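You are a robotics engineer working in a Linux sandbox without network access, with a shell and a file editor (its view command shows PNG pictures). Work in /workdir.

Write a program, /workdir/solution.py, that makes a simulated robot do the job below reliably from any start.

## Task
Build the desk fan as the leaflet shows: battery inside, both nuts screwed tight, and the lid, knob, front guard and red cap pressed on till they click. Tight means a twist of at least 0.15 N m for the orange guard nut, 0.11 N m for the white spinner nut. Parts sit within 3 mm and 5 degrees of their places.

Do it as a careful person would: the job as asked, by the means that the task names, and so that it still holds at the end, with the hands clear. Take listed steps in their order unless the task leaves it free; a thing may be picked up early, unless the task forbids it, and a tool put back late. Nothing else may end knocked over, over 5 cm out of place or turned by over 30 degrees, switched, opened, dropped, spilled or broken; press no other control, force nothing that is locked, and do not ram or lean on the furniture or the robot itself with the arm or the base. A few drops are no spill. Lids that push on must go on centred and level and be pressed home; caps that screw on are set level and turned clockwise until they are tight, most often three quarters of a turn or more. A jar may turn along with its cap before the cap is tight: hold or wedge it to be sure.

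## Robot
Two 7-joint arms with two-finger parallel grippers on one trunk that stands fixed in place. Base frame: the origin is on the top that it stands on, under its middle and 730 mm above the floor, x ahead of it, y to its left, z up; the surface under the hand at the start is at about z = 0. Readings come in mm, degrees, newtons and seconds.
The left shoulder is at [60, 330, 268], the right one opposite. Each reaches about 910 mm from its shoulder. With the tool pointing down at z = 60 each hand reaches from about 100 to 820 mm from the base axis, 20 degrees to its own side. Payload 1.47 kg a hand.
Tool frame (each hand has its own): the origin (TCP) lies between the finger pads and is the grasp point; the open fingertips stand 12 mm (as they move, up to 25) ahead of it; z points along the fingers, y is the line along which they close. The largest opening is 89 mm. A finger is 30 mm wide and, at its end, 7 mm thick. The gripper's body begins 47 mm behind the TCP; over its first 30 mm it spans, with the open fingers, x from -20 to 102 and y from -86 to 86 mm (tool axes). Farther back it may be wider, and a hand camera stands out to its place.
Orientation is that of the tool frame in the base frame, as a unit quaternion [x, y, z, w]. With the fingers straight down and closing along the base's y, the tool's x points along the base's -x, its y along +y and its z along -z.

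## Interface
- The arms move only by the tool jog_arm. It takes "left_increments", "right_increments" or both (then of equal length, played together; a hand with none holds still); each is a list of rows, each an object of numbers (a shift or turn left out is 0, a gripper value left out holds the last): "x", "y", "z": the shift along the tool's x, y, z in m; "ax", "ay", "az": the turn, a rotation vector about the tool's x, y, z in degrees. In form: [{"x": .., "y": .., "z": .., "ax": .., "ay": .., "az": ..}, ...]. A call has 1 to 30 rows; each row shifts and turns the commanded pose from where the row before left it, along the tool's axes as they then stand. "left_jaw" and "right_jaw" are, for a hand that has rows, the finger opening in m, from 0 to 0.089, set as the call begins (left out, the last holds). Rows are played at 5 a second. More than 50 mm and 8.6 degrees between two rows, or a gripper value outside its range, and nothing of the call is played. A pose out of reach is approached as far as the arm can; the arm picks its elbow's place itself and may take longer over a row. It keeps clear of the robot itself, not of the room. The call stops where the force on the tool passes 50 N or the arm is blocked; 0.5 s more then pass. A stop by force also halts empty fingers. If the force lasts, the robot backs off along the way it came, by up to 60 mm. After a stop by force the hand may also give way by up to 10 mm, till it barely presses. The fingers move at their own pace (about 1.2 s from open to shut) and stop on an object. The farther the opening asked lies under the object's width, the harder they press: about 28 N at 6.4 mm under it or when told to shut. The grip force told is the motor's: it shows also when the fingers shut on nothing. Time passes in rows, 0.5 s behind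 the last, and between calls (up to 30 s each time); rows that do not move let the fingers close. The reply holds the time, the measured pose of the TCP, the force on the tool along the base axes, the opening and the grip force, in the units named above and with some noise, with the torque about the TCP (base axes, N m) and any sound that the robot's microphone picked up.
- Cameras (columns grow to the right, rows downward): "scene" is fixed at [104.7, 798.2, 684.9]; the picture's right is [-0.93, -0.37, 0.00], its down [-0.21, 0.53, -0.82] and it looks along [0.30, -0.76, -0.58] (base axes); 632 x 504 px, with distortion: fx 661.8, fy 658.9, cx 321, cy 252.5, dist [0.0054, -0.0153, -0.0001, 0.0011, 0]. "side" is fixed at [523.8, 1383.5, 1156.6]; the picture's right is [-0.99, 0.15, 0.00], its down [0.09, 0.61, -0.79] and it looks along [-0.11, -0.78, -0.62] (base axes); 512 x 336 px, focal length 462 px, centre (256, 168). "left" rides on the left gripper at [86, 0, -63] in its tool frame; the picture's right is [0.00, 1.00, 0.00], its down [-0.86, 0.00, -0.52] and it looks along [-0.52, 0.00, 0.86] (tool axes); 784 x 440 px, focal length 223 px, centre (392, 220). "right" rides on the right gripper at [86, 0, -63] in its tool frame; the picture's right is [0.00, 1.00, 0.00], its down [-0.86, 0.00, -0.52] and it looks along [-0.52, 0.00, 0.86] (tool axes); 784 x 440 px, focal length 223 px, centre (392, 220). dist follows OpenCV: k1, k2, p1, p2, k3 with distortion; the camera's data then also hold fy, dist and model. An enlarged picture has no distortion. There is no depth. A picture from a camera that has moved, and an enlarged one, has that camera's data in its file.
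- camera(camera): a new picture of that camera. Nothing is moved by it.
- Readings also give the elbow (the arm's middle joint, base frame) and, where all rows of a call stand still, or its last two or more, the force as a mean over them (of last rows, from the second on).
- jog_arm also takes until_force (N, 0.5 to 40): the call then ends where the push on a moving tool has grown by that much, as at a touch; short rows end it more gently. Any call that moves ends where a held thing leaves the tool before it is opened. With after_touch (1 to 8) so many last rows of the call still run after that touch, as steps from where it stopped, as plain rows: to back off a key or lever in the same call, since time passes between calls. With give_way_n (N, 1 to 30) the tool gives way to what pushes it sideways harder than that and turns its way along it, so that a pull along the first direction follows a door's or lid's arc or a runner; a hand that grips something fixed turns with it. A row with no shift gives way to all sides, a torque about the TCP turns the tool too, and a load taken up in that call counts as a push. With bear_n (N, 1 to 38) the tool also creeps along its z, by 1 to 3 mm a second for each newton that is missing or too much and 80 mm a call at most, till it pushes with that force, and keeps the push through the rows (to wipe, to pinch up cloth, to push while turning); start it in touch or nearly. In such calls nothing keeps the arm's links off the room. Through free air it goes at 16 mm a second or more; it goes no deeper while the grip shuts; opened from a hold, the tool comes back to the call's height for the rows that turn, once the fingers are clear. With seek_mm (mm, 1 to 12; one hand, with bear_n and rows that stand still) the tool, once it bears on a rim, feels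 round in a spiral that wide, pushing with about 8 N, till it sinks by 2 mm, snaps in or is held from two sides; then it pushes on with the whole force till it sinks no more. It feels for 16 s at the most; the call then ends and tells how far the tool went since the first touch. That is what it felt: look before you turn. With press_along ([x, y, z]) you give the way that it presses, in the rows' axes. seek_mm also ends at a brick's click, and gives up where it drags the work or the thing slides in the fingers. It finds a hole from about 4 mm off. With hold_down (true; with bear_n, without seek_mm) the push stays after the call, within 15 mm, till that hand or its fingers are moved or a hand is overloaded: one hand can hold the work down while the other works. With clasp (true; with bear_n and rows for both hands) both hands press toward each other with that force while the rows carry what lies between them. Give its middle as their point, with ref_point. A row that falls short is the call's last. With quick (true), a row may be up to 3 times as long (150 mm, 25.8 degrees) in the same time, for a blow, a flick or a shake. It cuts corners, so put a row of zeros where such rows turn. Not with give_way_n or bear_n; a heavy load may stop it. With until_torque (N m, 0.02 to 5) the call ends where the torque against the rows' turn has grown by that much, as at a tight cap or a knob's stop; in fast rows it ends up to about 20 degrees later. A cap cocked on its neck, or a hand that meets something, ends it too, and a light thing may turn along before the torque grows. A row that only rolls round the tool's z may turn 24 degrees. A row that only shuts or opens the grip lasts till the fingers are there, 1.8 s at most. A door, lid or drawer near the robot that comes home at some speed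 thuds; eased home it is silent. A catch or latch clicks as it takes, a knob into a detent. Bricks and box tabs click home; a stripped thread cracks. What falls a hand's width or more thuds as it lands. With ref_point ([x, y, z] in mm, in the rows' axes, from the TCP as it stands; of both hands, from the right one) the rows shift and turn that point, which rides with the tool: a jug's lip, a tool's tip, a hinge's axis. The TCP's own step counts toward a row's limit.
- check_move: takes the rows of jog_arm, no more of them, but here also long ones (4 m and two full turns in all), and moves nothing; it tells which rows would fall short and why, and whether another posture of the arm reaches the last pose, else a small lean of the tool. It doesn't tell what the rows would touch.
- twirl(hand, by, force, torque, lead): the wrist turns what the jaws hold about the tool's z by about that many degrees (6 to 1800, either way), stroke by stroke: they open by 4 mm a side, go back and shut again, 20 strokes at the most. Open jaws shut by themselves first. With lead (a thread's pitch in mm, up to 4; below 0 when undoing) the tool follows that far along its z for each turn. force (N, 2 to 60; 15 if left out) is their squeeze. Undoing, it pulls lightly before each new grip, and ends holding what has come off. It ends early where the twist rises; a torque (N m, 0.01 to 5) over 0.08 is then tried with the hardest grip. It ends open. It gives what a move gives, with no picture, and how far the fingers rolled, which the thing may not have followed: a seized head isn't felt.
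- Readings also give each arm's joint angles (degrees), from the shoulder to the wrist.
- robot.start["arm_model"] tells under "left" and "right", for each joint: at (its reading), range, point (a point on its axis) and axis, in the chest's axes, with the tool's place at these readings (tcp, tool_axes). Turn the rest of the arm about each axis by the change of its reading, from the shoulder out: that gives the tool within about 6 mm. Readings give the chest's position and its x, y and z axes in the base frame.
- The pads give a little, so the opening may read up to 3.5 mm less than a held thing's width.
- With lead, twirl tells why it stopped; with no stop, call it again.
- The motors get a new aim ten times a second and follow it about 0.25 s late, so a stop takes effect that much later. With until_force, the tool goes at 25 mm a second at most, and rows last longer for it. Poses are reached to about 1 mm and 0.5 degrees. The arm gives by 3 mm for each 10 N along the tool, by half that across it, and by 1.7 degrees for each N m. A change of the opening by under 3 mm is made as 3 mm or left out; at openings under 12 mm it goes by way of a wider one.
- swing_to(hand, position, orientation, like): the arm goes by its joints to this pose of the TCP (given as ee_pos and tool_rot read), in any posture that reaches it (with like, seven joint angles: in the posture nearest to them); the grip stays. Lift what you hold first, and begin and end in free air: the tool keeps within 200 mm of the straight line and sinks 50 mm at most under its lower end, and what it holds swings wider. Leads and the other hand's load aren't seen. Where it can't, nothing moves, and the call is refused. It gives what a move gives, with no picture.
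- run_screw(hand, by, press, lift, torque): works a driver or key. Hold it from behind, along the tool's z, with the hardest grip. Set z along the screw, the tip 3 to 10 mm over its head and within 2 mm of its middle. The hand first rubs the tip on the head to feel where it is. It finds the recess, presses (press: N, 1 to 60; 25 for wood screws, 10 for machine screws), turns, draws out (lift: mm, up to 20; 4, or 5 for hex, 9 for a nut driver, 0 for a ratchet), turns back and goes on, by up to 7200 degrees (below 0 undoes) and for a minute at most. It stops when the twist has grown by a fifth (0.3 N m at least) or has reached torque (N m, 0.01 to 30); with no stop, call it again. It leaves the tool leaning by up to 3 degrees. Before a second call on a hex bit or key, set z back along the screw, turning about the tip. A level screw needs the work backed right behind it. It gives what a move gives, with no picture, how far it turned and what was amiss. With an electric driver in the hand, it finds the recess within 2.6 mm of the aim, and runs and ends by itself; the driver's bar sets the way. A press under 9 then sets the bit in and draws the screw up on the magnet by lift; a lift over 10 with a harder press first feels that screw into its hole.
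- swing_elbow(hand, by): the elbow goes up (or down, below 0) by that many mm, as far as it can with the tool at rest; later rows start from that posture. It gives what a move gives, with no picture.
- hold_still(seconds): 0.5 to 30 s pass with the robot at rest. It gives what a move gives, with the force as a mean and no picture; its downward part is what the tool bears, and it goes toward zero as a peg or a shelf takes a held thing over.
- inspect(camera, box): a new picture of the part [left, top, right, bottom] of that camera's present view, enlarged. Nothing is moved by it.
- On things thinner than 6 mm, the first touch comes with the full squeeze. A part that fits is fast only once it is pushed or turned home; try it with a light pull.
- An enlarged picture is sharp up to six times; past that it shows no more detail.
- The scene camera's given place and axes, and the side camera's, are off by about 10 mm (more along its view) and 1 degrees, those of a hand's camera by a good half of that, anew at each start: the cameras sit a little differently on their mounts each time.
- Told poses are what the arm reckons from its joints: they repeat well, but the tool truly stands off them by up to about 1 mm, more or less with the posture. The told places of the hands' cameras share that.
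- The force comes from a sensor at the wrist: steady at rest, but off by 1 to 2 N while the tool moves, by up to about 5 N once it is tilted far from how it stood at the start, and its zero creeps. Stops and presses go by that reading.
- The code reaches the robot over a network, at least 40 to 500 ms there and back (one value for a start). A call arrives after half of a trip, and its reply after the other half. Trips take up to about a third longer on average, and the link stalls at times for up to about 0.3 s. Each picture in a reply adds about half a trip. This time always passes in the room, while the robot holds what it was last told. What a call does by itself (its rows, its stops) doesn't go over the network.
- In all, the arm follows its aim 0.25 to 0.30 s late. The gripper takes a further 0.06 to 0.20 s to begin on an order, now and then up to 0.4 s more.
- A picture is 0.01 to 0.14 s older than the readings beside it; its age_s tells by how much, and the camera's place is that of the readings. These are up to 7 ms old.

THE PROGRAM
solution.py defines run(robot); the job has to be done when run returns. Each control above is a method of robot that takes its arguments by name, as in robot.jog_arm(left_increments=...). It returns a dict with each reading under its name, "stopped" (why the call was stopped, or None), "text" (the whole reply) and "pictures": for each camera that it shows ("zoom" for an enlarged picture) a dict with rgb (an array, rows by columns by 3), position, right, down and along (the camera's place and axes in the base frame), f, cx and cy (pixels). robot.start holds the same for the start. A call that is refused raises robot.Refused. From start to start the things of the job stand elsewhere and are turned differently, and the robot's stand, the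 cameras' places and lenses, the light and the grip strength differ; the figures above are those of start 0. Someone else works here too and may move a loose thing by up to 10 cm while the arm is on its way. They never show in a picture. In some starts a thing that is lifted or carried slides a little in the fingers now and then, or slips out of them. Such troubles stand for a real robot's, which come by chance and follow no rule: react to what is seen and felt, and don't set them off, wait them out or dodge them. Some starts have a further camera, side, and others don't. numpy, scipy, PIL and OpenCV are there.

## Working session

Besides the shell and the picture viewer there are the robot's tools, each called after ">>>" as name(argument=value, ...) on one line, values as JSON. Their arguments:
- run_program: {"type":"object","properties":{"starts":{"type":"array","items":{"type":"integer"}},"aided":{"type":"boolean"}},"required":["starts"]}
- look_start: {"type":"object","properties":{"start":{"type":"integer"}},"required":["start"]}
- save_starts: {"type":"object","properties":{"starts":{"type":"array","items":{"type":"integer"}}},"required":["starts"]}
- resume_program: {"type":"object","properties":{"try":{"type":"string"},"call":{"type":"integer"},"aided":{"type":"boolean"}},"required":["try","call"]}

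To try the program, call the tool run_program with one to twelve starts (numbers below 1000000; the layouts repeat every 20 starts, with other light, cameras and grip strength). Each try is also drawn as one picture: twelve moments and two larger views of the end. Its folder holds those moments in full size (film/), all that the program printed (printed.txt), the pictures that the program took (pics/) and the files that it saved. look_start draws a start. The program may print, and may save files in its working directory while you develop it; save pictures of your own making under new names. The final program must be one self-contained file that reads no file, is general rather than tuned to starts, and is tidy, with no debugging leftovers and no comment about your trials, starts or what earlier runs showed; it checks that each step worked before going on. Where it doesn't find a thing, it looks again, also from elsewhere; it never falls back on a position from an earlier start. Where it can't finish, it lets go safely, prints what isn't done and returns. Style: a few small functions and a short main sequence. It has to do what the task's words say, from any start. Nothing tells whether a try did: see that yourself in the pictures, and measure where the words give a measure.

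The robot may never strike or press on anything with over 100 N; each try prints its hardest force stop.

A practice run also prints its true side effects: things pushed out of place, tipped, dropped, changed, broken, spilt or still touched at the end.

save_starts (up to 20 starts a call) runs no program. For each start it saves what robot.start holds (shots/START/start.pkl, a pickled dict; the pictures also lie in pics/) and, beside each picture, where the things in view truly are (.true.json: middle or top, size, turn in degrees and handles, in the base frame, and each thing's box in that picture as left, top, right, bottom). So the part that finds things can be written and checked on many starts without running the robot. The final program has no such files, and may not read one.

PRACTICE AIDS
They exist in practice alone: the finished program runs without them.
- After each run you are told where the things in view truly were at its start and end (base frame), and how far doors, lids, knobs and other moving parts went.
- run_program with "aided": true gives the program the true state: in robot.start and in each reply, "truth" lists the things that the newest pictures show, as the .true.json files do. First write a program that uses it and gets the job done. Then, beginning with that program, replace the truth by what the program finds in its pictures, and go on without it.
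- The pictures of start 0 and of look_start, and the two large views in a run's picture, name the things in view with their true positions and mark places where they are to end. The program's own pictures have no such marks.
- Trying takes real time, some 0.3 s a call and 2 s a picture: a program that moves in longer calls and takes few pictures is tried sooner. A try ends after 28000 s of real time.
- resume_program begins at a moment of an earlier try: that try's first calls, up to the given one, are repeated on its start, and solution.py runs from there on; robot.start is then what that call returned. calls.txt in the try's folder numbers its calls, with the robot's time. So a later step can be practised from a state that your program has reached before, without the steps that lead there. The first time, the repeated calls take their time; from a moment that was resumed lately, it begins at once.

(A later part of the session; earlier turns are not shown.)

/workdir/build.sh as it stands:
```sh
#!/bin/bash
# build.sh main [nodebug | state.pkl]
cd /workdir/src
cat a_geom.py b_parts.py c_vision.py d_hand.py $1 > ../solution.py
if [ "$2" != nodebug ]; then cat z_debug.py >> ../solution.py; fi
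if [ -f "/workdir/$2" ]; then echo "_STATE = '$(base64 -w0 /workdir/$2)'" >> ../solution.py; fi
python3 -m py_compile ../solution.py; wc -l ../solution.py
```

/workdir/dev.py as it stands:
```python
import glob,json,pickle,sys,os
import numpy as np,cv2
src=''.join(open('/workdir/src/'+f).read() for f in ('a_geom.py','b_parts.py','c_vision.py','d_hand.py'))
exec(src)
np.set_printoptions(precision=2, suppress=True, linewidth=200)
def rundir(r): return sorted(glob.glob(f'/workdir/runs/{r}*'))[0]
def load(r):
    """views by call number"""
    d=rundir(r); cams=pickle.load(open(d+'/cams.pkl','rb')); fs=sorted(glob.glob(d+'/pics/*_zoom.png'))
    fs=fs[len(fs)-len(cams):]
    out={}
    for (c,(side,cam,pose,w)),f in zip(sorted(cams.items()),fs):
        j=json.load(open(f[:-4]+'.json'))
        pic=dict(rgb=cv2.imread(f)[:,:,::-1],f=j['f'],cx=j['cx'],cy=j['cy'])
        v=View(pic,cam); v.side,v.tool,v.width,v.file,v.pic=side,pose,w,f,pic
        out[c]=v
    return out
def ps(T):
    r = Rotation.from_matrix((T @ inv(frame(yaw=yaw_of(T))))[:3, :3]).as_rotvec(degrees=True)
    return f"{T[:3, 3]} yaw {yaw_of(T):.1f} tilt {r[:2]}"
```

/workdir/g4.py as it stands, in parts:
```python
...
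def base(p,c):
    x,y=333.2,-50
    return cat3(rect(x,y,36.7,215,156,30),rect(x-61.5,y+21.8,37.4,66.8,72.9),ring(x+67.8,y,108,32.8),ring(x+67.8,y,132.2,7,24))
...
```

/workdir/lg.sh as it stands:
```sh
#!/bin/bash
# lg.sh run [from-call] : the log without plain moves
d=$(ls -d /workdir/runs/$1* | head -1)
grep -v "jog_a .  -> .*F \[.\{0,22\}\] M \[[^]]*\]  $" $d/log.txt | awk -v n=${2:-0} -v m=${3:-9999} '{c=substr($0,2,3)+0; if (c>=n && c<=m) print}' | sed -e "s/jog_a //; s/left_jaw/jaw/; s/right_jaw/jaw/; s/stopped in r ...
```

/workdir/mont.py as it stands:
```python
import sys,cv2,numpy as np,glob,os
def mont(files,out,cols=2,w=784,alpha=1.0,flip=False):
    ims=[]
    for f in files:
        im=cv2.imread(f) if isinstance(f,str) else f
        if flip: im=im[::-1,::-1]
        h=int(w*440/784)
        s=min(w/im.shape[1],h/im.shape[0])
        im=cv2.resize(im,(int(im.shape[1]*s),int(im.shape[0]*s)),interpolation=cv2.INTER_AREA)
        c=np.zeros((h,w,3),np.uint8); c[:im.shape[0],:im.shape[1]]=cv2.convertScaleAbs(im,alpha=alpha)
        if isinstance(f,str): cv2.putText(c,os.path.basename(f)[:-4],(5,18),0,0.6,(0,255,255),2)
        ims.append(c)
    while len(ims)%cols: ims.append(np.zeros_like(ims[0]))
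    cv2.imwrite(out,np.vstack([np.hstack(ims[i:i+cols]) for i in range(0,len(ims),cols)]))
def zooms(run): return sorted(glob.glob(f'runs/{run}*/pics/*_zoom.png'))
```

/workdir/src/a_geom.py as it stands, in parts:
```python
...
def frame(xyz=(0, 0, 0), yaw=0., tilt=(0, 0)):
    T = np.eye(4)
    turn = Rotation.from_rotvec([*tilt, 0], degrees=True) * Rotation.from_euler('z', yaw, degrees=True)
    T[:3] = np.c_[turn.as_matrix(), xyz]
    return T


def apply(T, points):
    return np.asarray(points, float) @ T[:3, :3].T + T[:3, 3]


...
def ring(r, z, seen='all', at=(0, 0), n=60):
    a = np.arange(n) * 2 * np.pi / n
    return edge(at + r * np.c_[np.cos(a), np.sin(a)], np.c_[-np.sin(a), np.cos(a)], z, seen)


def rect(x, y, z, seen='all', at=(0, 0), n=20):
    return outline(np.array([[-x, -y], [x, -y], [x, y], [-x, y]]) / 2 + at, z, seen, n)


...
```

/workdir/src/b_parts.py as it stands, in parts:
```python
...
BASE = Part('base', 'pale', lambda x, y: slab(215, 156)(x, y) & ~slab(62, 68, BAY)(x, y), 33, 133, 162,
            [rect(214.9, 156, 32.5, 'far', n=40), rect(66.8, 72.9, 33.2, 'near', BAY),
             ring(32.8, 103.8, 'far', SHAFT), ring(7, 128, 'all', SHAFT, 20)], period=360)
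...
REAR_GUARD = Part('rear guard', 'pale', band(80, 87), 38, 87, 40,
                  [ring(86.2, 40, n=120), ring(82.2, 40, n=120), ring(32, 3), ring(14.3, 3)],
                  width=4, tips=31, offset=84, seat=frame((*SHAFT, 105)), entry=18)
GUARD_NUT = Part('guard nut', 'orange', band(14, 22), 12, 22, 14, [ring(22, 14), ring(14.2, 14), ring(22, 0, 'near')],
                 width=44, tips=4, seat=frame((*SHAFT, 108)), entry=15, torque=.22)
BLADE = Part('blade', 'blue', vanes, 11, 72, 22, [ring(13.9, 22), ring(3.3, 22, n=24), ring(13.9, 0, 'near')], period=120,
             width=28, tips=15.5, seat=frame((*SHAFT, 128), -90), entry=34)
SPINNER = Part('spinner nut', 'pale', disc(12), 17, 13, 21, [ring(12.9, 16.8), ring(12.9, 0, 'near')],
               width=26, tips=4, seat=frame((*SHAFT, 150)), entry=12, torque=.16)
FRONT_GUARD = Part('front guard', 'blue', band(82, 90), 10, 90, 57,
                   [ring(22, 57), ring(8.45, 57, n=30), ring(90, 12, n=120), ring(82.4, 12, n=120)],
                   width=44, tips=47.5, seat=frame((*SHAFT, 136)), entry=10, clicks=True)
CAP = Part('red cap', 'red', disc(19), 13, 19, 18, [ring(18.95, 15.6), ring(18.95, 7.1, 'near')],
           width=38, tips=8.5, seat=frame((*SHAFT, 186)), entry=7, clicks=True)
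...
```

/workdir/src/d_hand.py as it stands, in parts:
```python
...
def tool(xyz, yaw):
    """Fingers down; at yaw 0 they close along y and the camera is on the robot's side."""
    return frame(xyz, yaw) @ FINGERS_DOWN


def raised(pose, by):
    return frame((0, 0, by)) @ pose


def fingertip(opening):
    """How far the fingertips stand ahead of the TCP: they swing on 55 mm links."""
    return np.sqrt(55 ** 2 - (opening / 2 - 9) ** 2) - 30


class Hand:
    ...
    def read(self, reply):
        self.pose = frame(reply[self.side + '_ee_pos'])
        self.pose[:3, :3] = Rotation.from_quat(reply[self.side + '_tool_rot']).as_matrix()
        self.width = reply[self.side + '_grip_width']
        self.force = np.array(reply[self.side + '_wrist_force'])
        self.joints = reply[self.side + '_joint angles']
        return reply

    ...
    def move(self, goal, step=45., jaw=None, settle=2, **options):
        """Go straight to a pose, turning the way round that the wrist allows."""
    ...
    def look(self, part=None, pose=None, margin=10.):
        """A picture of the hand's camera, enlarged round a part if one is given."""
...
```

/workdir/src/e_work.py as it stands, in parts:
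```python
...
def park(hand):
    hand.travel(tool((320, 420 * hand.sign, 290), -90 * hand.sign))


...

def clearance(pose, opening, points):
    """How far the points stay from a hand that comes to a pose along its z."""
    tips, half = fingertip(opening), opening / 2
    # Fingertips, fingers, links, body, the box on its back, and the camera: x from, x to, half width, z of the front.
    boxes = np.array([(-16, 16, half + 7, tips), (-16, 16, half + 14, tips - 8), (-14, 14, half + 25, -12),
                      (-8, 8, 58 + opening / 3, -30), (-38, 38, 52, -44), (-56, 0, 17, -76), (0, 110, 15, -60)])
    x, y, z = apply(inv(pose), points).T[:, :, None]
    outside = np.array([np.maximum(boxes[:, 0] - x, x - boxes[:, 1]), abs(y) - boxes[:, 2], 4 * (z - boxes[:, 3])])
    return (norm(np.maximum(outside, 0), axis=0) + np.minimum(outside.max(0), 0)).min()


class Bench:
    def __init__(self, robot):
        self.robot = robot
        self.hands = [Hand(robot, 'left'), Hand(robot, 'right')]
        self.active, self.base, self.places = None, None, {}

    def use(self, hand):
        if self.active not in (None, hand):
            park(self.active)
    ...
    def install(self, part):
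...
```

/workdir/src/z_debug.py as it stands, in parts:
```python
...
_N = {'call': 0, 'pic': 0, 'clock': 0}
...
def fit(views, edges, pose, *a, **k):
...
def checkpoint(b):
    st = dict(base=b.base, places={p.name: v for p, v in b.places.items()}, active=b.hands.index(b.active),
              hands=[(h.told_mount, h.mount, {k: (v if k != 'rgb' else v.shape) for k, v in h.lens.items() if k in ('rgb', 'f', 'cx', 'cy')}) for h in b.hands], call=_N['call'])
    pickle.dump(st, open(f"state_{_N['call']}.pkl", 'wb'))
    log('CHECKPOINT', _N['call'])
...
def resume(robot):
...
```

```bash
cd /workdir && ./lg.sh 016 0 999 700
```

```text
[223 425s] twirl r {hand: right, by: 360, lead: 2.0, torque: 0.22} -> [400.8, -50.6, 143.6] y-150.6 t0.9 j7 9 w 63.5 0.0 F [0.1, 0.3, 0.6] M [-0.05, 0.01, 0.02] [fingers rolled: 360.0, strokes: 4]
[224 425s] fit f001 guard nut [400.56 -50.23 117.2 ] yaw 0.0 tilt [ 0.14 -0.23] q 0.96 moved [-0.14 -0.13 -1. ]
[225 425s] fit f002 base [331.63 -50.34 4. ] yaw 0.3 tilt [0. 0.] q 0.55 moved [-1.37 -0.25 0. ]
[226 457s] twirl r {hand: right, by: 360, lead: 2.0, torque: 0.22} -> [400.9, -50.3, 143.3] y-150.3 t1.2 j7 8 w 63.5 0.0 F [0.4, 0.1, 0.6] M [-0.01, 0.07, -0.01] [fingers rolled: 360.0, strokes: 4]
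[227 457s] fit f003 guard nut [400.69 -49.92 116.62] yaw 0.0 tilt [ 0.15 -0.22] q 0.96 moved [ 0.13 0.31 -0.58]
[228 457s] fit f004 base [331.13 -49.92 4. ] yaw 0.3 tilt [0. 0.] q 0.50 moved [-1.87 0.17 0. ]
[229 489s] twirl r {hand: right, by: 360, lead: 2.0, torque: 0.22} -> [400.9, -50.2, 142.9] y-150.1 t0.6 j7 9 w 63.5 0.0 F [0.4, 0.0, 0.2] M [0.01, 0.04, 0.01] [fingers rolled: 360.0, strokes: 4]
[230 489s] fit f005 guard nut [400.69 -49.92 115.77] yaw 0.0 tilt [ 0.16 -0.18] q 0.95 moved [ 0.01 -0. -0.86]
[231 489s] fit f006 base [331.2 -49.97 4. ] yaw 0.3 tilt [0. 0.] q 0.50 moved [-1.81 0.12 0. ]
[232 522s] twirl r {hand: right, by: 360, lead: 2.0, torque: 0.22} -> [401.4, -50.2, 141.6] y-150.5 t0.7 j7 10 w 63.5 0.1 F [0.4, 0.4, 0.5] M [-0.04, 0.04, -0.01] [fingers rolled: 360.0, strokes: 4]
[233 522s] fit f007 guard nut [400.81 -50.15 114.52] yaw 0.0 tilt [ 0.17 -0.19] q 0.96 moved [ 0.11 -0.23 -1.25]
[234 522s] fit f008 base [331.79 -50.24 4. ] yaw 0.3 tilt [0. 0.] q 0.51 moved [-1.21 -0.15 0. ]
[235 553s] twirl r {hand: right, by: 360, lead: 2.0, torque: 0.22} -> [400.6, -50.4, 140.7] y-150.3 t0.7 j7 9 w 63.5 0.1 F [0.2, 0.4, 0.2] M [-0.05, 0.03, -0.01] [fingers rolled: 360.0, strokes: 4]
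[236 553s] fit f009 guard nut [400.74 -49.91 113.63] yaw 0.0 tilt [ 0.18 -0.22] q 0.96 moved [-0.07 0.24 -0.89]
[237 553s] fit f010 base [331.69 -49.98 4. ] yaw 0.3 tilt [0. 0.] q 0.51 moved [-1.31 0.11 0. ]
[237 553s] END real 275
```

```bash
cd /workdir && cat > src/f_try.py <<'EOF'

def run(robot):
    b = resume(robot); h = b.hands[1]; part = GUARD_NUT
    _N['call'] = 238
    pose = frame((400.7, -50.1, 113.6))
    for i in range(3):
        r = h.read(robot.twirl(hand='right', by=360, lead=1., torque=.22))
        pose = fit([h.look(part, pose)], part.edges, pose, (2, 2, 4, 2, 2, 0), 3)[0]
        checkpoint(b)
EOF
./build.sh "e_work.py f_try.py" runs/015_start0/state_221.pkl
```

```text
614 ../solution.py
```

>>> resume_program(try="016_start0", call=237)

```text
start 0: the program ran to its end; ended at 621 s after 7 calls; force stops 0; side effects: none; picture: runs/017_start0/film.png
truly, at the start (base frame, mm): desk fan base middle [334.0, -50.0, 85.0], turned -90.0 degrees; green battery pack middle [439.0, 85.0, 14.0], turned 0.0 degrees; white rear guard middle [418.0, 232.0, 24.0], turned -90.0 degrees; blue fan blade middle [290.0, 111.0, 15.0], turned -120.0 degrees; grey battery lid middle [274.0, -202.0, 14.0], turned -90.0 degrees; yellow speed knob middle [264.0, -290.0, 13.0], turned -90.0 degrees; orange guard nut middle [374.0, -185.0, 11.0], turned -90.0 degrees; white spinner nut middle [449.0, -185.0, 15.0], turned -90.0 degrees; blue rimmed front guard middle [416.0, -332.0, 33.0], turned -90.0 degrees; red centre cap middle [264.0, -360.0, 13.0], turned -90.0 degrees; black parts tray middle [364.0, -50.0, 4.0], turned -90.0 degrees; fan leaflet middle [632.0, 278.0, 133.0], turned -89.0 degrees
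truly, at the end (base frame, mm): desk fan base middle [334.0, -50.0, 85.0], turned -90.0 degrees; white rear guard middle [402.0, -49.0, 129.0], turned -87.0 degrees; blue fan blade middle [290.0, 111.0, 15.0], turned -120.0 degrees; grey battery lid middle [272.0, -28.0, 43.0], turned -90.0 degrees; yellow speed knob middle [273.0, -102.0, 47.0], turned -90.0 degrees; orange guard nut middle [401.0, -50.0, 119.0], turned -112.0 degrees; white spinner nut middle [324.0, -221.0, 15.0], turned -180.0 degrees; blue rimmed front guard middle [416.0, -332.0, 33.0], turned -90.0 degrees; red centre cap middle [264.0, -360.0, 13.0], turned -90.0 degrees; black parts tray middle [364.0, -50.0, 4.0], turned -90.0 degrees; fan leaflet middle [632.0, 278.0, 133.0], turned -89.0 degrees
```

```bash
cd /workdir && ./lg.sh 017 0 999 700; tail -8 runs/017_start0/calls.txt
```

```text
[239 595s] twirl r {hand: right, by: 360, lead: 1.0, torque: 0.22} -> [401.4, -50.2, 140.0] y-154.3 t0.5 j7 14 w 63.5 0.0 F [-0.1, 0.4, 0.4] M [-0.06, 0.0, 0.0] the twist at the wrist rose to the torque asked for [fingers rolled: 327.0, strokes: 5, stopped: the twist at the wrist rose to the torque asked for]
[240 595s] fit f001 guard nut [400.69 -50.22 112.69] yaw 0.0 tilt [ 0.13 -0.16] q 0.96 moved [-0.01 -0.12 -0.91]
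[240 595s] CHECKPOINT 240
[241 608s] twirl r {hand: right, by: 360, lead: 1.0, torque: 0.22} -> [401.8, -49.9, 139.6] y-155.2 t0.4 j7 15 w 63.5 0.1 F [0.0, 0.4, 0.5] M [-0.05, 0.0, -0.01] the twist at the wrist rose to the torque asked for [fingers rolled: 0.0, strokes: 2, stopped: the twist at the wrist rose to the torque asked for]
[242 608s] fit f002 guard nut [400.81 -50.08 112.66] yaw 0.0 tilt [ 0.18 -0.18] q 0.95 moved [ 0.12 0.13 -0.03]
[242 608s] CHECKPOINT 242
[243 620s] twirl r {hand: right, by: 360, lead: 1.0, torque: 0.22} -> [402.2, -49.5, 139.4] y-156.0 t0.5 j7 16 w 63.5 0.0 F [0.3, 0.2, 0.5] M [-0.02, 0.03, 0.0] the twist at the wrist rose to the torque asked for [fingers rolled: 0.0, strokes: 2, stopped: the twist at the wrist rose to the torque asked for]
[244 620s] fit f003 guard nut [401.03 -49.81 112.82] yaw -0.0 tilt [ 0.1 -0.22] q 0.95 moved [0.22 0.27 0.16]
[244 620s] CHECKPOINT 244
[244 620s] END real 126
237 553.7 s inspect
238 554.9 s hold_still
239 594.7 s twirl
240 594.8 s inspect
241 607.5 s twirl
242 607.6 s inspect
243 620.4 s twirl
244 620.5 s inspect
```

```bash
cd /workdir && cat > src/f_try.py <<'EOF'

def run(robot):
    b = resume(robot); h = b.hands[1]
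    b.places[GUARD_NUT] = b.base @ GUARD_NUT.seat
    h.move(raised(h.pose, 40))
    b.install(BLADE); checkpoint(b)
    b.install(SPINNER)
EOF
./build.sh "e_work.py f_try.py" runs/017_start0/state_240.pkl
```

```text
612 ../solution.py
```

>>> resume_program(try="017_start0", call=240)

```text
start 0: the program crashed; ended at 687 s after 55 calls; force stops 0; side effects: fan spinner is still touched; picture: runs/018_start0/film.png
truly, at the start (base frame, mm): desk fan base middle [334.0, -50.0, 85.0], turned -90.0 degrees; green battery pack middle [439.0, 85.0, 14.0], turned 0.0 degrees; white rear guard middle [418.0, 232.0, 24.0], turned -90.0 degrees; blue fan blade middle [290.0, 111.0, 15.0], turned -120.0 degrees; grey battery lid middle [274.0, -202.0, 14.0], turned -90.0 degrees; yellow speed knob middle [264.0, -290.0, 13.0], turned -90.0 degrees; orange guard nut middle [374.0, -185.0, 11.0], turned -90.0 degrees; white spinner nut middle [449.0, -185.0, 15.0], turned -90.0 degrees; blue rimmed front guard middle [416.0, -332.0, 33.0], turned -90.0 degrees; red centre cap middle [264.0, -360.0, 13.0], turned -90.0 degrees; black parts tray middle [364.0, -50.0, 4.0], turned -90.0 degrees; fan leaflet middle [632.0, 278.0, 133.0], turned -89.0 degrees
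truly, at the end (base frame, mm): desk fan base middle [334.0, -50.0, 85.0], turned -90.0 degrees; white rear guard middle [401.0, -49.0, 129.0], turned -87.0 degrees; blue fan blade middle [392.0, -44.0, 143.0], turned 151.0 degrees; grey battery lid middle [272.0, -29.0, 43.0], turned -90.0 degrees; yellow speed knob middle [272.0, -103.0, 47.0], turned -90.0 degrees; orange guard nut middle [401.0, -50.0, 119.0], turned -110.0 degrees; white spinner nut middle [401.0, -50.0, 170.0], turned 180.0 degrees; blue rimmed front guard middle [416.0, -332.0, 33.0], turned -90.0 degrees; red centre cap middle [264.0, -360.0, 13.0], turned -90.0 degrees; black parts tray middle [364.0, -50.0, 4.0], turned -90.0 degrees; fan leaflet middle [632.0, 278.0, 133.0], turned -89.0 degrees
Traceback (most recent call last):
  File "solution.py", line 590, in run
    try: _run(_Robot(robot))
         ~~~~^^^^^^^^^^^^^^^
  File "solution.py", line 530, in run
    b.install(SPINNER)
    ~~~~~~~~~^^^^^^^^^
  File "solution.py", line 498, in install
    raise Unfinished()
<run_path>.Unfinished
```

```bash
cd /workdir && ./lg.sh 018; python3 -c "
from mont import *
import glob
f=sorted(glob.glob('runs/018_start0/f0*'))
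mont([f[i] for i in (1,3,4,6,8,10,11,12)],'v/a.png',cols=2,w=700,alpha=1.2)
"
```

```text
[244 603s] ===== blade
[245 607s] l {jaw: 0.042} -> [295.4, 120.4, 269.6] y179.7 t0.2 j7 47 w 42.0 0.0 F [0.2, -0.3, -0.4] M [0.03, 0.02, 0.01] 
[247 609s] fit f001 blade [295.99 119.83 4. ] yaw 0.0 tilt [0. 0.] q 0.87 moved [ 0.48 -0.82 0. ]
[253 620s] l {until_force: 5} -> [295.6, 119.5, 44.0] y179.8 t0.6 j7 45 w 42.0 0.1 F [0.3, -0.3, -0.5] M [0.04, 0.02, 0.01] 
[254 620s] fit f002 blade [296.33 119.48 4.8 ] yaw 0.0 tilt [ 0.14 -0.06] q 0.88 moved [ 0.35 -0.34 0.8 ]
[255 623s] l {jaw: 0.021} -> [295.6, 119.5, 44.1] y179.8 t0.5 j7 45 w 26.7 21.3 F [0.2, -0.2, -0.1] M [0.04, 0.02, 0.01] 
[257 624s] fit f003 blade [296.71 118.81 34.95] yaw -0.1 tilt [ 0.11 -0.02] q 0.78 moved [ 0.37 -0.68 0.75]
[261 632s] fit f004 base [333.06 -49.85 4. ] yaw 0.4 tilt [0. 0.] q 0.41 moved [0.06 0.24 0. ]
[262 632s] fit f005 blade [400.79 -49.6 186.07] yaw -89.4 tilt [-0.14 0.05] q 0.77 moved [ 0.02 -0.02 0.02]
[266 641s] l {until_force: 4} -> [401.6, -49.5, 172.2] y89.8 t0.5 j7 -45 w 26.7 21.8 F [0.1, -0.4, 0.5] M [0.07, 0.02, 0.01] row 16: TOUCH 
[266 641s] gap 0.8667126021964577
[267 641s] fit f006 blade [401.27 -50.02 132.81] yaw -89.9 tilt [0.05 0.12] q 0.76 moved [ 0.02 0.15 -0.06]
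[268 644s] l {jaw: 0.036} -> [401.6, -49.5, 172.2] y89.8 t0.5 j7 -45 w 36.0 0.0 F [0.3, -0.5, 0.0] M [0.07, 0.03, 0.01] 
[270 647s] l {jaw: 0.058} -> [401.4, -48.9, 222.3] y89.8 t0.5 j7 -44 w 58.0 0.1 F [0.2, -0.5, -0.2] M [0.06, 0.0, 0.0] 
[271 647s] fit f007 blade [401.54 -50.15 133.68] yaw -89.6 tilt [-0.19 -0.16] q 0.89 moved [ 0.78 -0.78 1.68]
[271 647s] CHECKPOINT 271
[273 655s] ===== spinner nut
[274 657s] r {jaw: 0.04} -> [323.1, -220.7, 269.9] y135.1 t0.1 j7 58 w 39.7 0.1 F [0.4, -0.1, 0.6] M [0.02, 0.04, 0.0] 
[276 660s] fit f008 spinner nut [ 323.86 -220.72 4. ] yaw 0.2 tilt [0. 0.] q 1.00 moved [0.74 0.4 0. ]
[279 665s] r {until_force: 5} -> [323.3, -220.5, 32.9] y135.2 t0.0 j7 60 w 39.7 0.0 F [-0.2, 0.3, 0.8] M [-0.04, -0.04, -0.01] 
[280 665s] fit f009 spinner nut [ 324. -220.93 4.83] yaw 0.1 tilt [0.38 0.87] q 0.98 moved [ 0.14 -0.21 0.83]
[281 668s] r {jaw: 0.019} -> [323.3, -220.5, 33.0] y135.1 t0.0 j7 60 w 26.1 27.5 F [-0.2, 0.2, 1.0] M [-0.03, -0.02, -0.01] 
[283 670s] fit f010 spinner nut [ 324.55 -220.79 35. ] yaw 0.2 tilt [1.11 1.13] q 0.99 moved [ 0.05 -0.24 0.81]
[287 676s] fit f011 base [332.84 -50.07 4. ] yaw 0.2 tilt [0. 0.] q 0.31 moved [-0.22 -0.22 0. ]
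[288 676s] fit f012 spinner nut [400.36 -49.72 185.99] yaw 0.6 tilt [ 0.31 -0.31] q 0.99 moved [ 0.02 0.09 -0.05]
[294 687s] r {until_force: 4} -> [400.0, -48.7, 188.9] y135.0 t1.5 j7 84 w 26.1 27.1 F [0.9, 0.5, 1.0] M [-0.04, 0.04, -0.01] row 6: TOUCH 
[294 687s] gap 6.687096316580494
[295 687s] fit f013 spinner nut [400.84 -49.48 160.66] yaw 0.0 tilt [1.25 0.88] q 1.00 moved [-0.08 0.14 -0.02]
[295 687s] CHECKPOINT 295
[295 687s] END real 94
```

View /workdir/v/a.png

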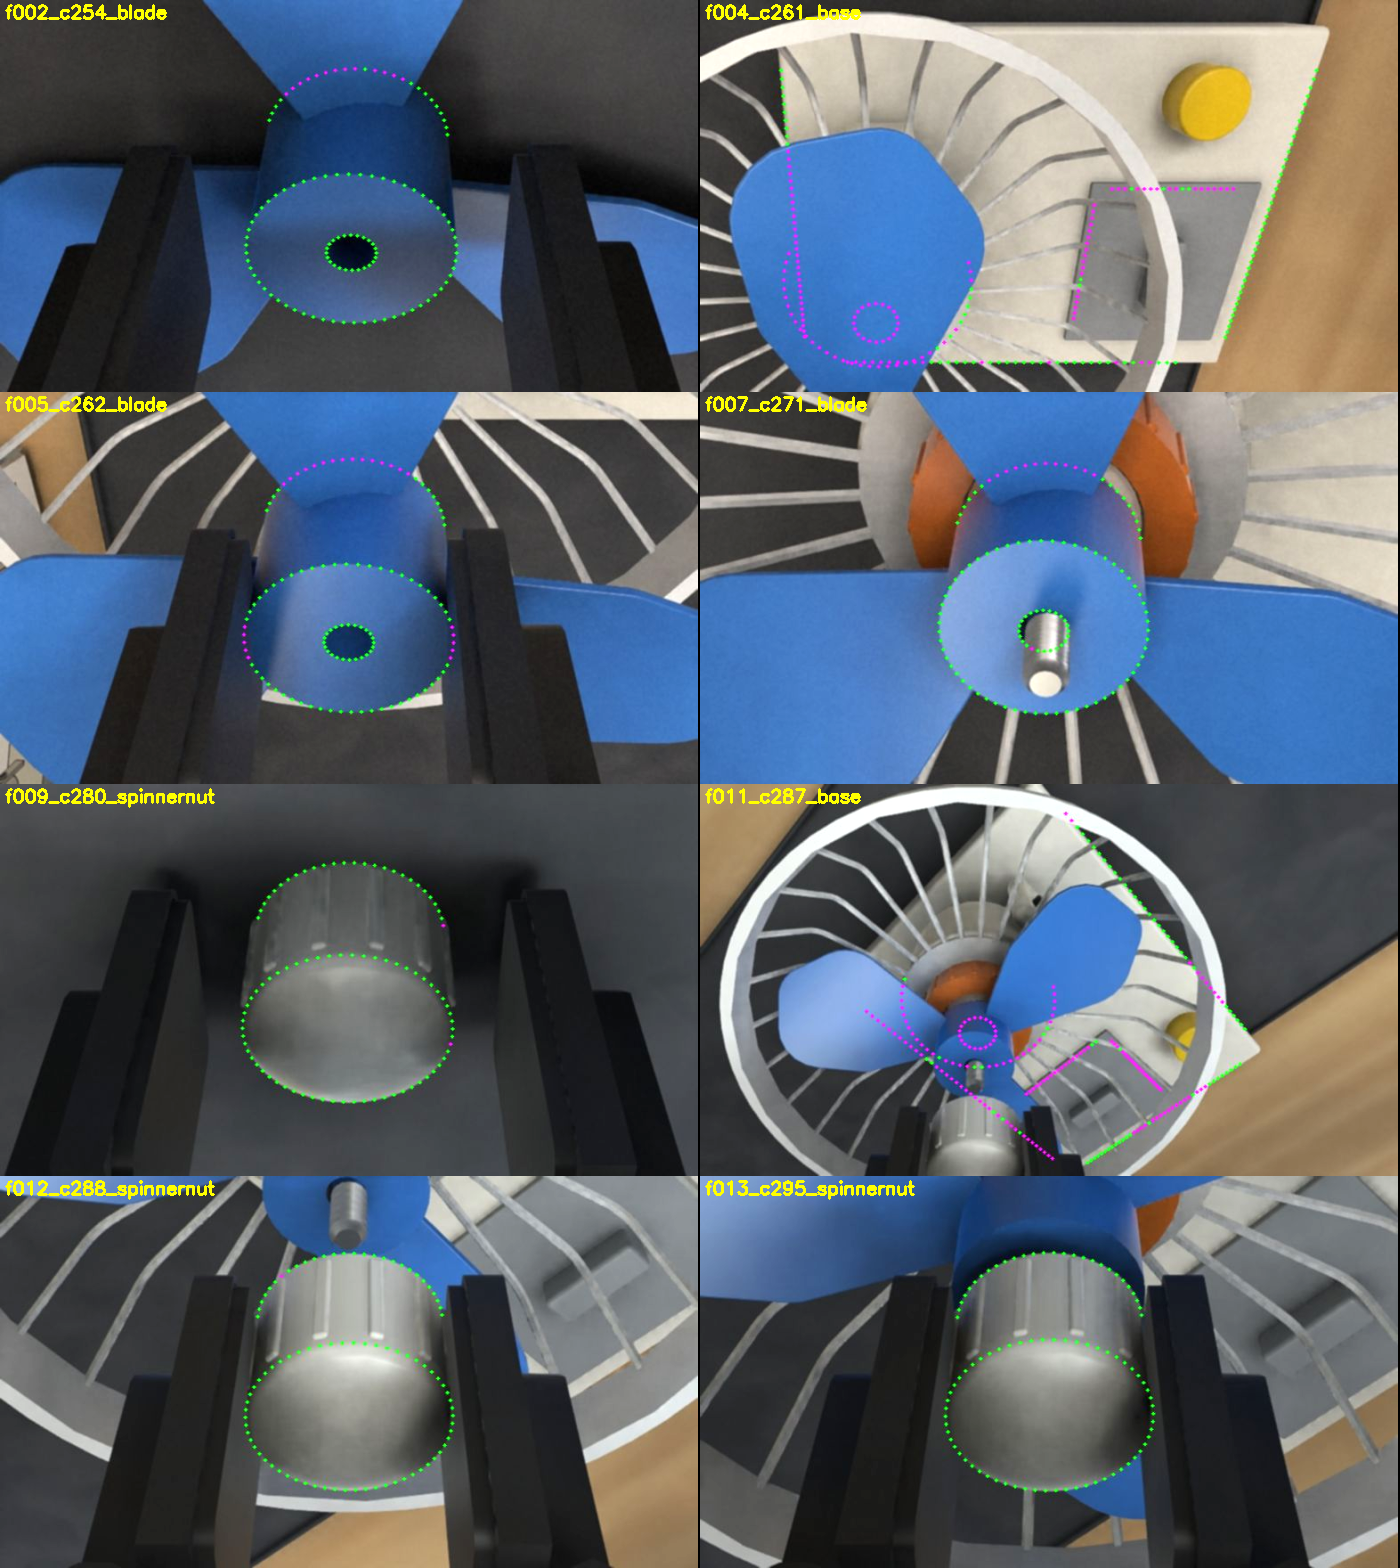

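```bash
cd /workdir && cat > src/f_try.py <<'EOF'

def run(robot):
    b = resume(robot); h = b.hands[1]; part = SPINNER
    pose = frame((400.8, -49.5, 160.6))
    for i in range(8):
        r = h.read(robot.twirl(hand='right', by=720, lead=1., torque=.16))
        pose = fit([h.look(part, pose)], part.edges, pose, (2, 2, 4, 2, 2, 0), 3)[0]
        if r['stopped']: break
    b.places[SPINNER] = b.base @ SPINNER.seat
    h.move(raised(h.pose, 40))
    h.look()
    checkpoint(b)
    b.install(FRONT_GUARD); checkpoint(b)
    b.install(CAP); checkpoint(b)
    park(h)
EOF
./build.sh "e_work.py f_try.py" runs/018_start0/state_295.pkl
```

```text
620 ../solution.py
```

>>> resume_program(try="018_start0", call=295)

```text
start 0: the program ran to its end; ended at 961 s after 62 calls; force stops 0; side effects: none; picture: runs/019_start0/film.png
truly, at the start (base frame, mm): desk fan base middle [334.0, -50.0, 85.0], turned -90.0 degrees; green battery pack middle [439.0, 85.0, 14.0], turned 0.0 degrees; white rear guard middle [418.0, 232.0, 24.0], turned -90.0 degrees; blue fan blade middle [290.0, 111.0, 15.0], turned -120.0 degrees; grey battery lid middle [274.0, -202.0, 14.0], turned -90.0 degrees; yellow speed knob middle [264.0, -290.0, 13.0], turned -90.0 degrees; orange guard nut middle [374.0, -185.0, 11.0], turned -90.0 degrees; white spinner nut middle [449.0, -185.0, 15.0], turned -90.0 degrees; blue rimmed front guard middle [416.0, -332.0, 33.0], turned -90.0 degrees; red centre cap middle [264.0, -360.0, 13.0], turned -90.0 degrees; black parts tray middle [364.0, -50.0, 4.0], turned -90.0 degrees; fan leaflet middle [632.0, 278.0, 133.0], turned -89.0 degrees
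truly, at the end (base frame, mm): desk fan base middle [337.0, -55.0, 85.0], turned -92.0 degrees; white rear guard middle [404.0, -56.0, 129.0], turned -89.0 degrees; blue fan blade middle [396.0, -51.0, 143.0], turned 149.0 degrees; grey battery lid middle [276.0, -31.0, 43.0], turned -92.0 degrees; yellow speed knob middle [274.0, -105.0, 47.0], turned -92.0 degrees; orange guard nut middle [404.0, -57.0, 119.0], turned -112.0 degrees; white spinner nut middle [404.0, -57.0, 164.0], turned 169.0 degrees; blue rimmed front guard middle [404.0, -56.0, 171.0], turned -90.0 degrees; red centre cap middle [400.0, -50.0, 208.0], turned -89.0 degrees; fan leaflet middle [632.0, 278.0, 133.0], turned -89.0 degrees
```

```bash
cd /workdir && ./lg.sh 019 0 999 420; python3 -c "
from mont import *
import glob
f=sorted(glob.glob('runs/019_start0/f0*'))
print(len(f))
mont(f[-12:],'v/a.png',cols=3,w=520,alpha=1.2)
"
```

```text
[297 739s] twirl r {hand: right, by: 720, lead: 1.0, torque: 0.16} -> [401.0, -49.5, 186.4] y135.2 t2.1 j7 85 w 39.1 0.0 F [0.2, -0.1, 0.5] M [0.03, 0.04, -0.01] [fingers rolled: 720.0, strokes: 5]
[298 739s] fit f001 spinner nut [400.83 -49.72 158.66] yaw 0.0 tilt [1.11 0.93] q 0.98 moved [ 0.03 -0.22 -1.94]
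[299 791s] twirl r {hand: right, by: 720, lead: 1.0, torque: 0.16} -> [401.5, -49.3, 183.8] y136.0 t2.5 j7 85 w 38.9 0.0 F [0.3, -0.3, 0.5] M [0.06, 0.03, -0.01] [fingers rolled: 720.0, strokes: 5]
[300 791s] fit f002 spinner nut [400.91 -49.59 156.96] yaw 0.0 tilt [0.75 1.39] q 0.98 moved [ 0.08 0.13 -1.71]
[301 851s] twirl r {hand: right, by: 720, lead: 1.0, torque: 0.16} -> [401.5, -49.5, 181.2] y-157.7 t2.1 j7 18 w 39.7 0.0 F [0.5, 0.0, 0.6] M [0.0, 0.06, -0.01] the twist at the wrist rose to the torque asked for [fingers rolled: 676.0, strokes: 6, stopped: the twist at the wrist rose to the torque asked for]
[302 851s] fit f003 spinner nut [400.58 -50.23 154.74] yaw 0.0 tilt [0.17 1.62] q 0.94 moved [-0.33 -0.64 -2.22]
[304 853s] CHECKPOINT 304
[304 853s] ===== front guard
[306 858s] r {jaw: 0.058} -> [413.6, -332.3, 270.9] y179.7 t0.5 j7 1 w 57.7 0.1 F [0.1, 0.3, 0.1] M [-0.04, 0.01, -0.02] 
[308 860s] fit f004 front guard [ 415.6 -331.9 4. ] yaw -0.0 tilt [0. 0.] q 0.92 moved [ 0.35 -0.11 0. ]
[310 863s] r {until_force: 5} -> [416.4, -331.4, 75.1] y179.8 t0.1 j7 0 w 57.7 0.0 F [-0.2, -0.2, 0.7] M [0.03, -0.02, -0.02] 
[311 863s] fit f005 front guard [ 416.05 -331.8 4.67] yaw 0.6 tilt [ 0.02 -0.17] q 0.84 moved [0.45 0.09 0.67]
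[312 866s] r {jaw: 0.037} -> [416.4, -331.4, 75.2] y179.8 t0.2 j7 0 w 44.1 27.3 F [-0.3, -0.3, 0.5] M [-0.09, 0.02, -0.05] 
[314 868s] fit f006 front guard [ 415.67 -331.47 35.04] yaw 0.0 tilt [ 0.05 -0.21] q 0.82 moved [0.58 0.48 0.63]
[318 874s] fit f007 base [331.2 -49.94 4. ] yaw 0.2 tilt [0. 0.] q 0.49 moved [-1.64 0.13 0. ]
[319 874s] fit f008 front guard [400.6 -50.19 169.73] yaw 0.1 tilt [0.17 0.01] q 0.85 moved [ 0.01 -0.01 -0.01]
[321 878s] r {until_force: 4} -> [400.8, -49.8, 214.6] y179.9 t0.2 j7 38 w 44.1 27.4 F [2.1, 1.3, 0.8] M [-0.03, -0.11, -0.01] row 7: TOUCH 
[321 878s] gap 4.02513829834399
[322 891s] r {bear_n: 35, seek_mm: 4} -> [404.4, -56.2, 212.6] y179.7 t0.7 j7 37 w 44.1 27.3 F [1.2, 0.5, 1.0] M [-0.08, 0.01, -0.07] row 3: it sank and bears again, or is held from two sides [the right tool went since the first touch: [3.6, -6.5, -1.7], heard: snap]
[322 891s] gap 2.0251382983439896
[323 891s] fit f009 front guard [403.88 -56.19 142.67] yaw -0.1 tilt [ 0.02 -0.2 ] q 0.84 moved [0.7 0.29 0.63]
[324 894s] r {jaw: 0.052} -> [404.4, -56.2, 212.6] y179.7 t0.7 j7 37 w 51.9 0.1 F [-0.3, 0.6, 0.5] M [-0.1, -0.05, -0.02] 
[326 897s] r {jaw: 0.074} -> [404.9, -56.4, 262.9] y179.7 t0.6 j7 36 w 73.9 0.0 F [0.2, 0.0, 0.6] M [0.0, 0.02, -0.02] 
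[327 897s] fit f010 front guard [399.09 -51.39 138.38] yaw -3.3 tilt [-3.64 -0.38] q 0.54 moved [ 0.19 -1.71 -1.62]
[327 897s] CHECKPOINT 327
[327 897s] ===== red cap
[329 902s] r {jaw: 0.052} -> [263.4, -360.4, 269.5] y179.9 t0.3 j7 0 w 51.9 0.1 F [0.1, 0.1, 0.3] M [-0.02, 0.03, -0.02] 
[331 904s] fit f011 red cap [ 263.43 -359.92 4. ] yaw -0.0 tilt [0. 0.] q 1.00 moved [0.18 0.27 0. ]
[337 914s] r {until_force: 5} -> [263.6, -359.6, 36.3] y179.9 t0.2 j7 6 w 51.9 0.1 F [-0.1, 0.0, 0.7] M [0.01, -0.02, -0.02] 
[338 914s] fit f012 red cap [ 262.95 -360.01 3.73] yaw 0.0 tilt [-0.32 0.74] q 1.00 moved [-0.49 -0.09 -0.27]
[339 918s] r {jaw: 0.031} -> [263.7, -359.6, 36.4] y179.9 t0.3 j7 6 w 37.1 21.1 F [-0.2, 0.2, 0.8] M [0.0, -0.01, -0.02] 
[341 919s] fit f013 red cap [ 261.89 -359.58 33.46] yaw 0.0 tilt [0.26 1.26] q 0.99 moved [-1.03 0.36 -0.84]
[345 926s] fit f014 base [331.19 -51.18 4. ] yaw 1.4 tilt [0. 0.] q 0.37 moved [-0.02 -1.25 0. ]
[346 926s] fit f015 red cap [398.05 -49.43 217.24] yaw 0.3 tilt [0.6 0.17] q 0.95 moved [-0.04 0.03 -0.01]
[350 933s] r {until_force: 4} -> [398.8, -49.4, 231.7] y-178.7 t1.6 j7 38 w 37.1 21.7 F [0.1, -0.1, 1.0] M [0.0, 0.04, -0.01] row 4: TOUCH 
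[350 933s] gap 8.433524300397494
[351 950s] r {bear_n: 35, seek_mm: 4} -> [399.1, -49.9, 231.6] y-178.7 t1.3 j7 38 w 37.1 21.8 F [-0.2, 3.0, 7.7] M [0.1, 0.0, 0.0] [the right tool went since the first touch: [0.0, -0.7, -0.1]]
[351 950s] gap 8.3335243003975
[352 950s] fit f016 red cap [398.5 -49.92 198.63] yaw 1.4 tilt [0.54 1.05] q 0.95 moved [0.13 0.03 0.3 ]
[353 954s] r {jaw: 0.046} -> [398.9, -50.0, 231.6] y-178.7 t1.3 j7 38 w 46.1 0.1 F [0.3, 0.0, 0.6] M [0.01, 0.04, -0.02] 
[355 957s] r {jaw: 0.068} -> [399.3, -52.0, 277.4] y-178.7 t1.5 j7 37 w 67.9 0.0 F [-0.2, 0.1, 0.3] M [-0.02, -0.03, -0.01] 
[356 957s] fit f017 red cap [398.34 -50.04 199.12] yaw 1.6 tilt [ 0.27 13.48] q 0.95 moved [-0.53 -0.54 9.12]
[356 957s] CHECKPOINT 356
[357 961s] END real 426
17
```

View /workdir/v/a.png

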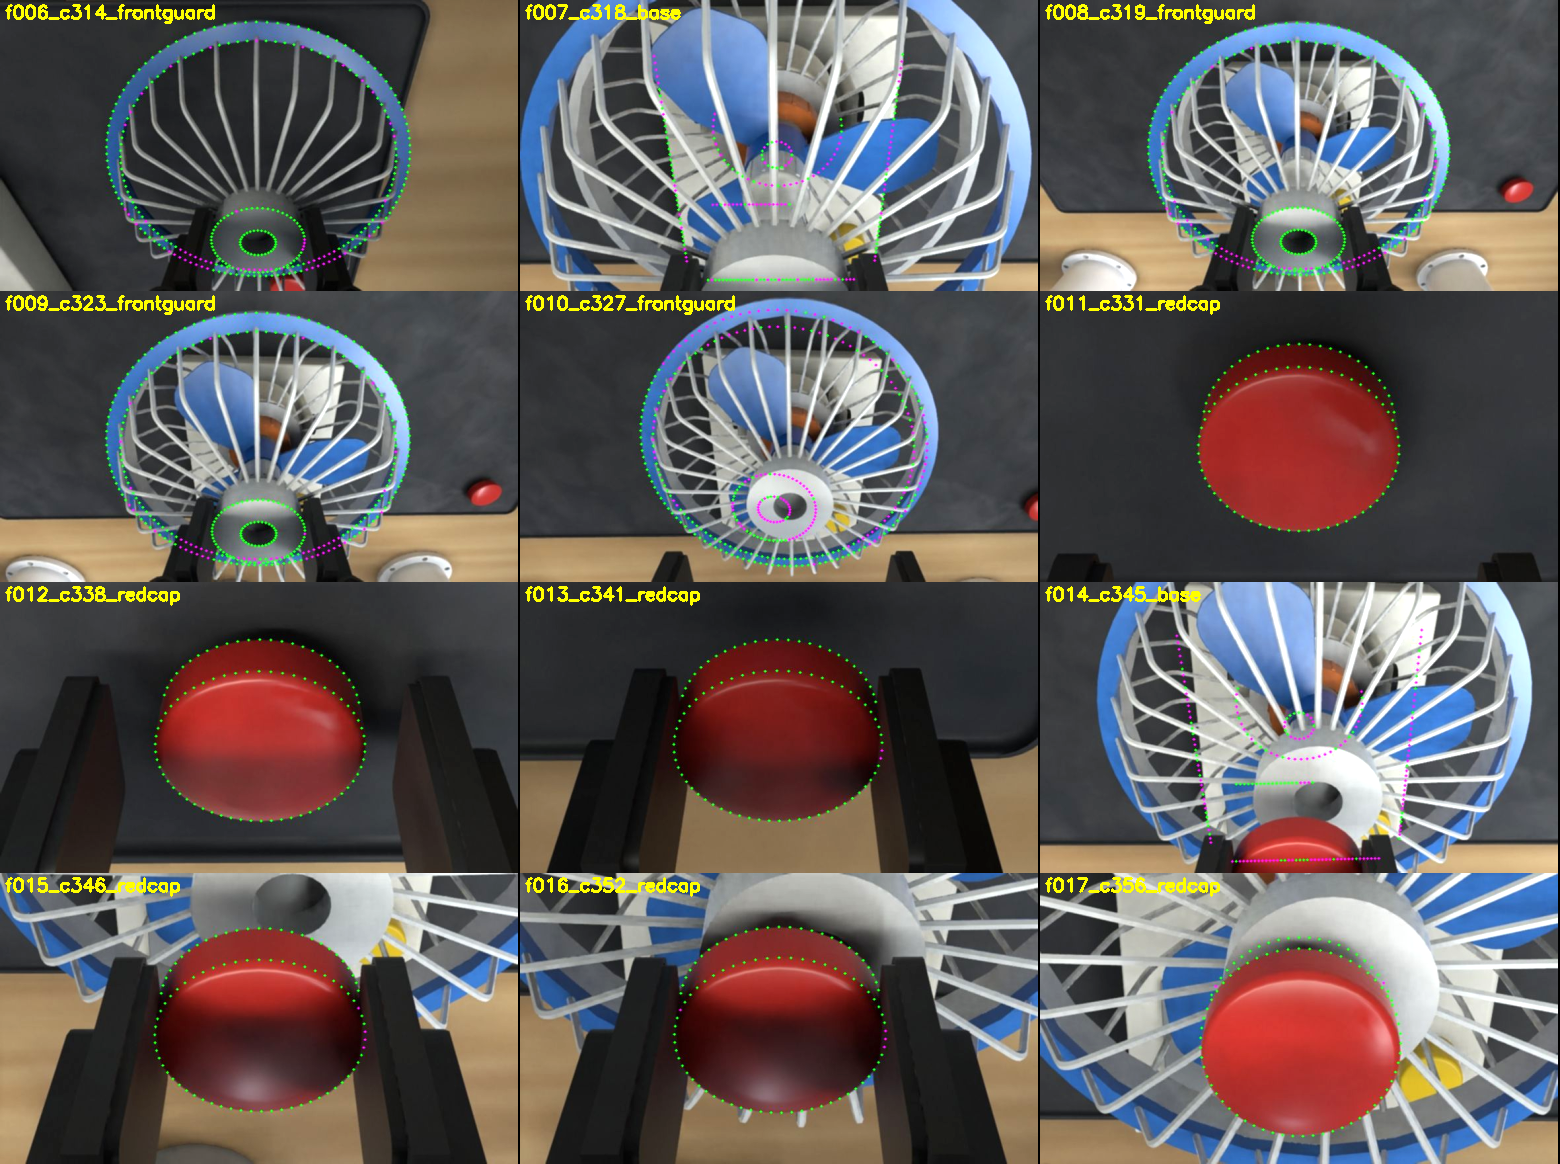

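```bash
cd /workdir && python3 - <<'EOF'
exec(open('/workdir/dev.py').read())
s=open('src/e_work.py').read(); exec(s[s.index('def clearance'):s.index('class Bench')])
st=pickle.load(open('runs/008_start0/state_35.pkl','rb')); base=st['base']; pl=st['places']
def obst(but):
    P=[apply(base,BASE.edges[:,0]),apply(base,rect(215,156,33,n=40)[:,0]),apply(base,[(200+z*.55,y,z) for y in range(-0,600,10) for z in (50,100,150,200)])]
    g=base@REAR_GUARD.seat
    P+=[apply(g,ring(86.5,z,n=120)[:,0]) for z in (40,28)]
    f=pl['front guard']; P+=[apply(f,ring(r,z,n=90)[:,0]) for r,z in ((90,12),(84,36),(55,46),(22,57))]
    for p in (GUARD_NUT,SPINNER,CAP):
        if p is not but and not (but is SPINNER and p is GUARD_NUT): P.append(apply(pl[p.name],p.edges[:,0]))
    return np.concatenate(P)
for part in (GUARD_NUT,SPINNER):
    O=obst(part); print(part.name)
    for lean in (0,-10,-15,-20,-25,-30,10,15,20):
        row=[]
        for a in range(0,360,15):
            tip=frame(pl[part.name][:3,3])@tool((0,0,3+15*abs(np.sin(np.radians(lean)))),a)@frame(tilt=(0,lean))
            g=tip@frame((0,0,-fingertip(part.width)))
            row.append(clearance(g,part.width+12,O))
        print(lean,np.array(row).round().astype(int))
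EOF
```

```text
guard nut
0 [ -8  -8  -8  -4  -4  -5  -5  -3  -7  -9  -7  -8  -8  -8  -8 -14 -14 -15 -15 -15 -10  -9  -7  -8]
-10 [ -7  -1   5  13  13  16  15  13   9   2  -4  -8  -8 -14 -19 -21 -18 -15 -15 -20 -21 -18  -8  -8]
-15 [ -5   4  13  12  17  24  11   6   8   8   2  -7  -7 -15 -24 -28 -28 -24 -27 -29 -26 -21  -9  -6]
-20 [  1  11  12  10  14  11   7  -4   4   9   6  -6  -8 -15 -28 -34 -38 -37 -38 -37 -32 -23  -9  -7]
-25 [  7  15  12   9  12   7  -7 -12  -3   4  12   0  -8 -15 -32 -37 -38 -35 -38 -37 -37 -24  -8  -6]
-30 [  6  15  11   7  10  -9 -12 -15 -11  -5   8   6  -8 -15 -34 -37 -35 -26 -31 -37 -37 -24  -8  -3]
10 [ -8 -14 -19 -21 -18 -17 -17 -20 -21 -18  -8  -8  -7  -1   2 -14 -14 -15 -15 -15  -7   2  -4  -8]
15 [ -7 -15 -24 -28 -28 -24 -27 -29 -26 -21  -9  -6  -5   4   3 -11 -14 -15 -15 -15  -5   8   2  -7]
20 [ -8 -15 -28 -34 -38 -37 -38 -37 -32 -23  -9  -7   1  11   4  -7 -14 -15 -15 -12  -3  13   6  -6]
spinner nut
0 [ -8  -6  -8  -4  -5  -1   0   0  -1   0  -2  -4  -8  -6  -8  -4  -5 -15 -15 -13 -15 -14  -8  -4]
-10 [ -7  -8  -3   3   9  19  18  21  20  18  14   6   2  -7  -7  -9 -16 -17 -15 -14 -15 -16 -17 -13]
-15 [ -8  -8   1   9  14  10  10  29  21  17  19  13   6  -3  -7 -10 -20 -25 -24 -20 -22 -25 -23 -17]
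-20 [ -6  -7   8  15   9  -6   0  10  19  16  18  21  12   1  -7 -10 -24 -31 -34 -32 -34 -33 -29 -19]
-25 [ -7  -3  11   8  -8 -13  -3   0  12  14  17  26  17   7  -8 -10 -27 -38 -38 -38 -38 -37 -34 -20]
-30 [ -7   2  13  -6 -12 -15  -6  -1   4  13  17  26  23  11  -5 -10 -29 -38 -38 -30 -34 -38 -38 -20]
10 [  2  -7  -7  -9 -16 -17 -17 -15 -17 -16 -17 -13  -7  -8  -3   3   7 -10 -15 -13 -15 -14  -4   6]
15 [  6  -3  -7 -10 -20 -25 -24 -20 -22 -25 -23 -17  -8  -8   1   9   8  -7 -15 -13 -15 -12  -2  13]
20 [ 12   1  -7 -10 -24 -31 -34 -32 -34 -33 -29 -19  -6  -7   8  15  10  -4 -11 -13 -13  -8   1  17]
```

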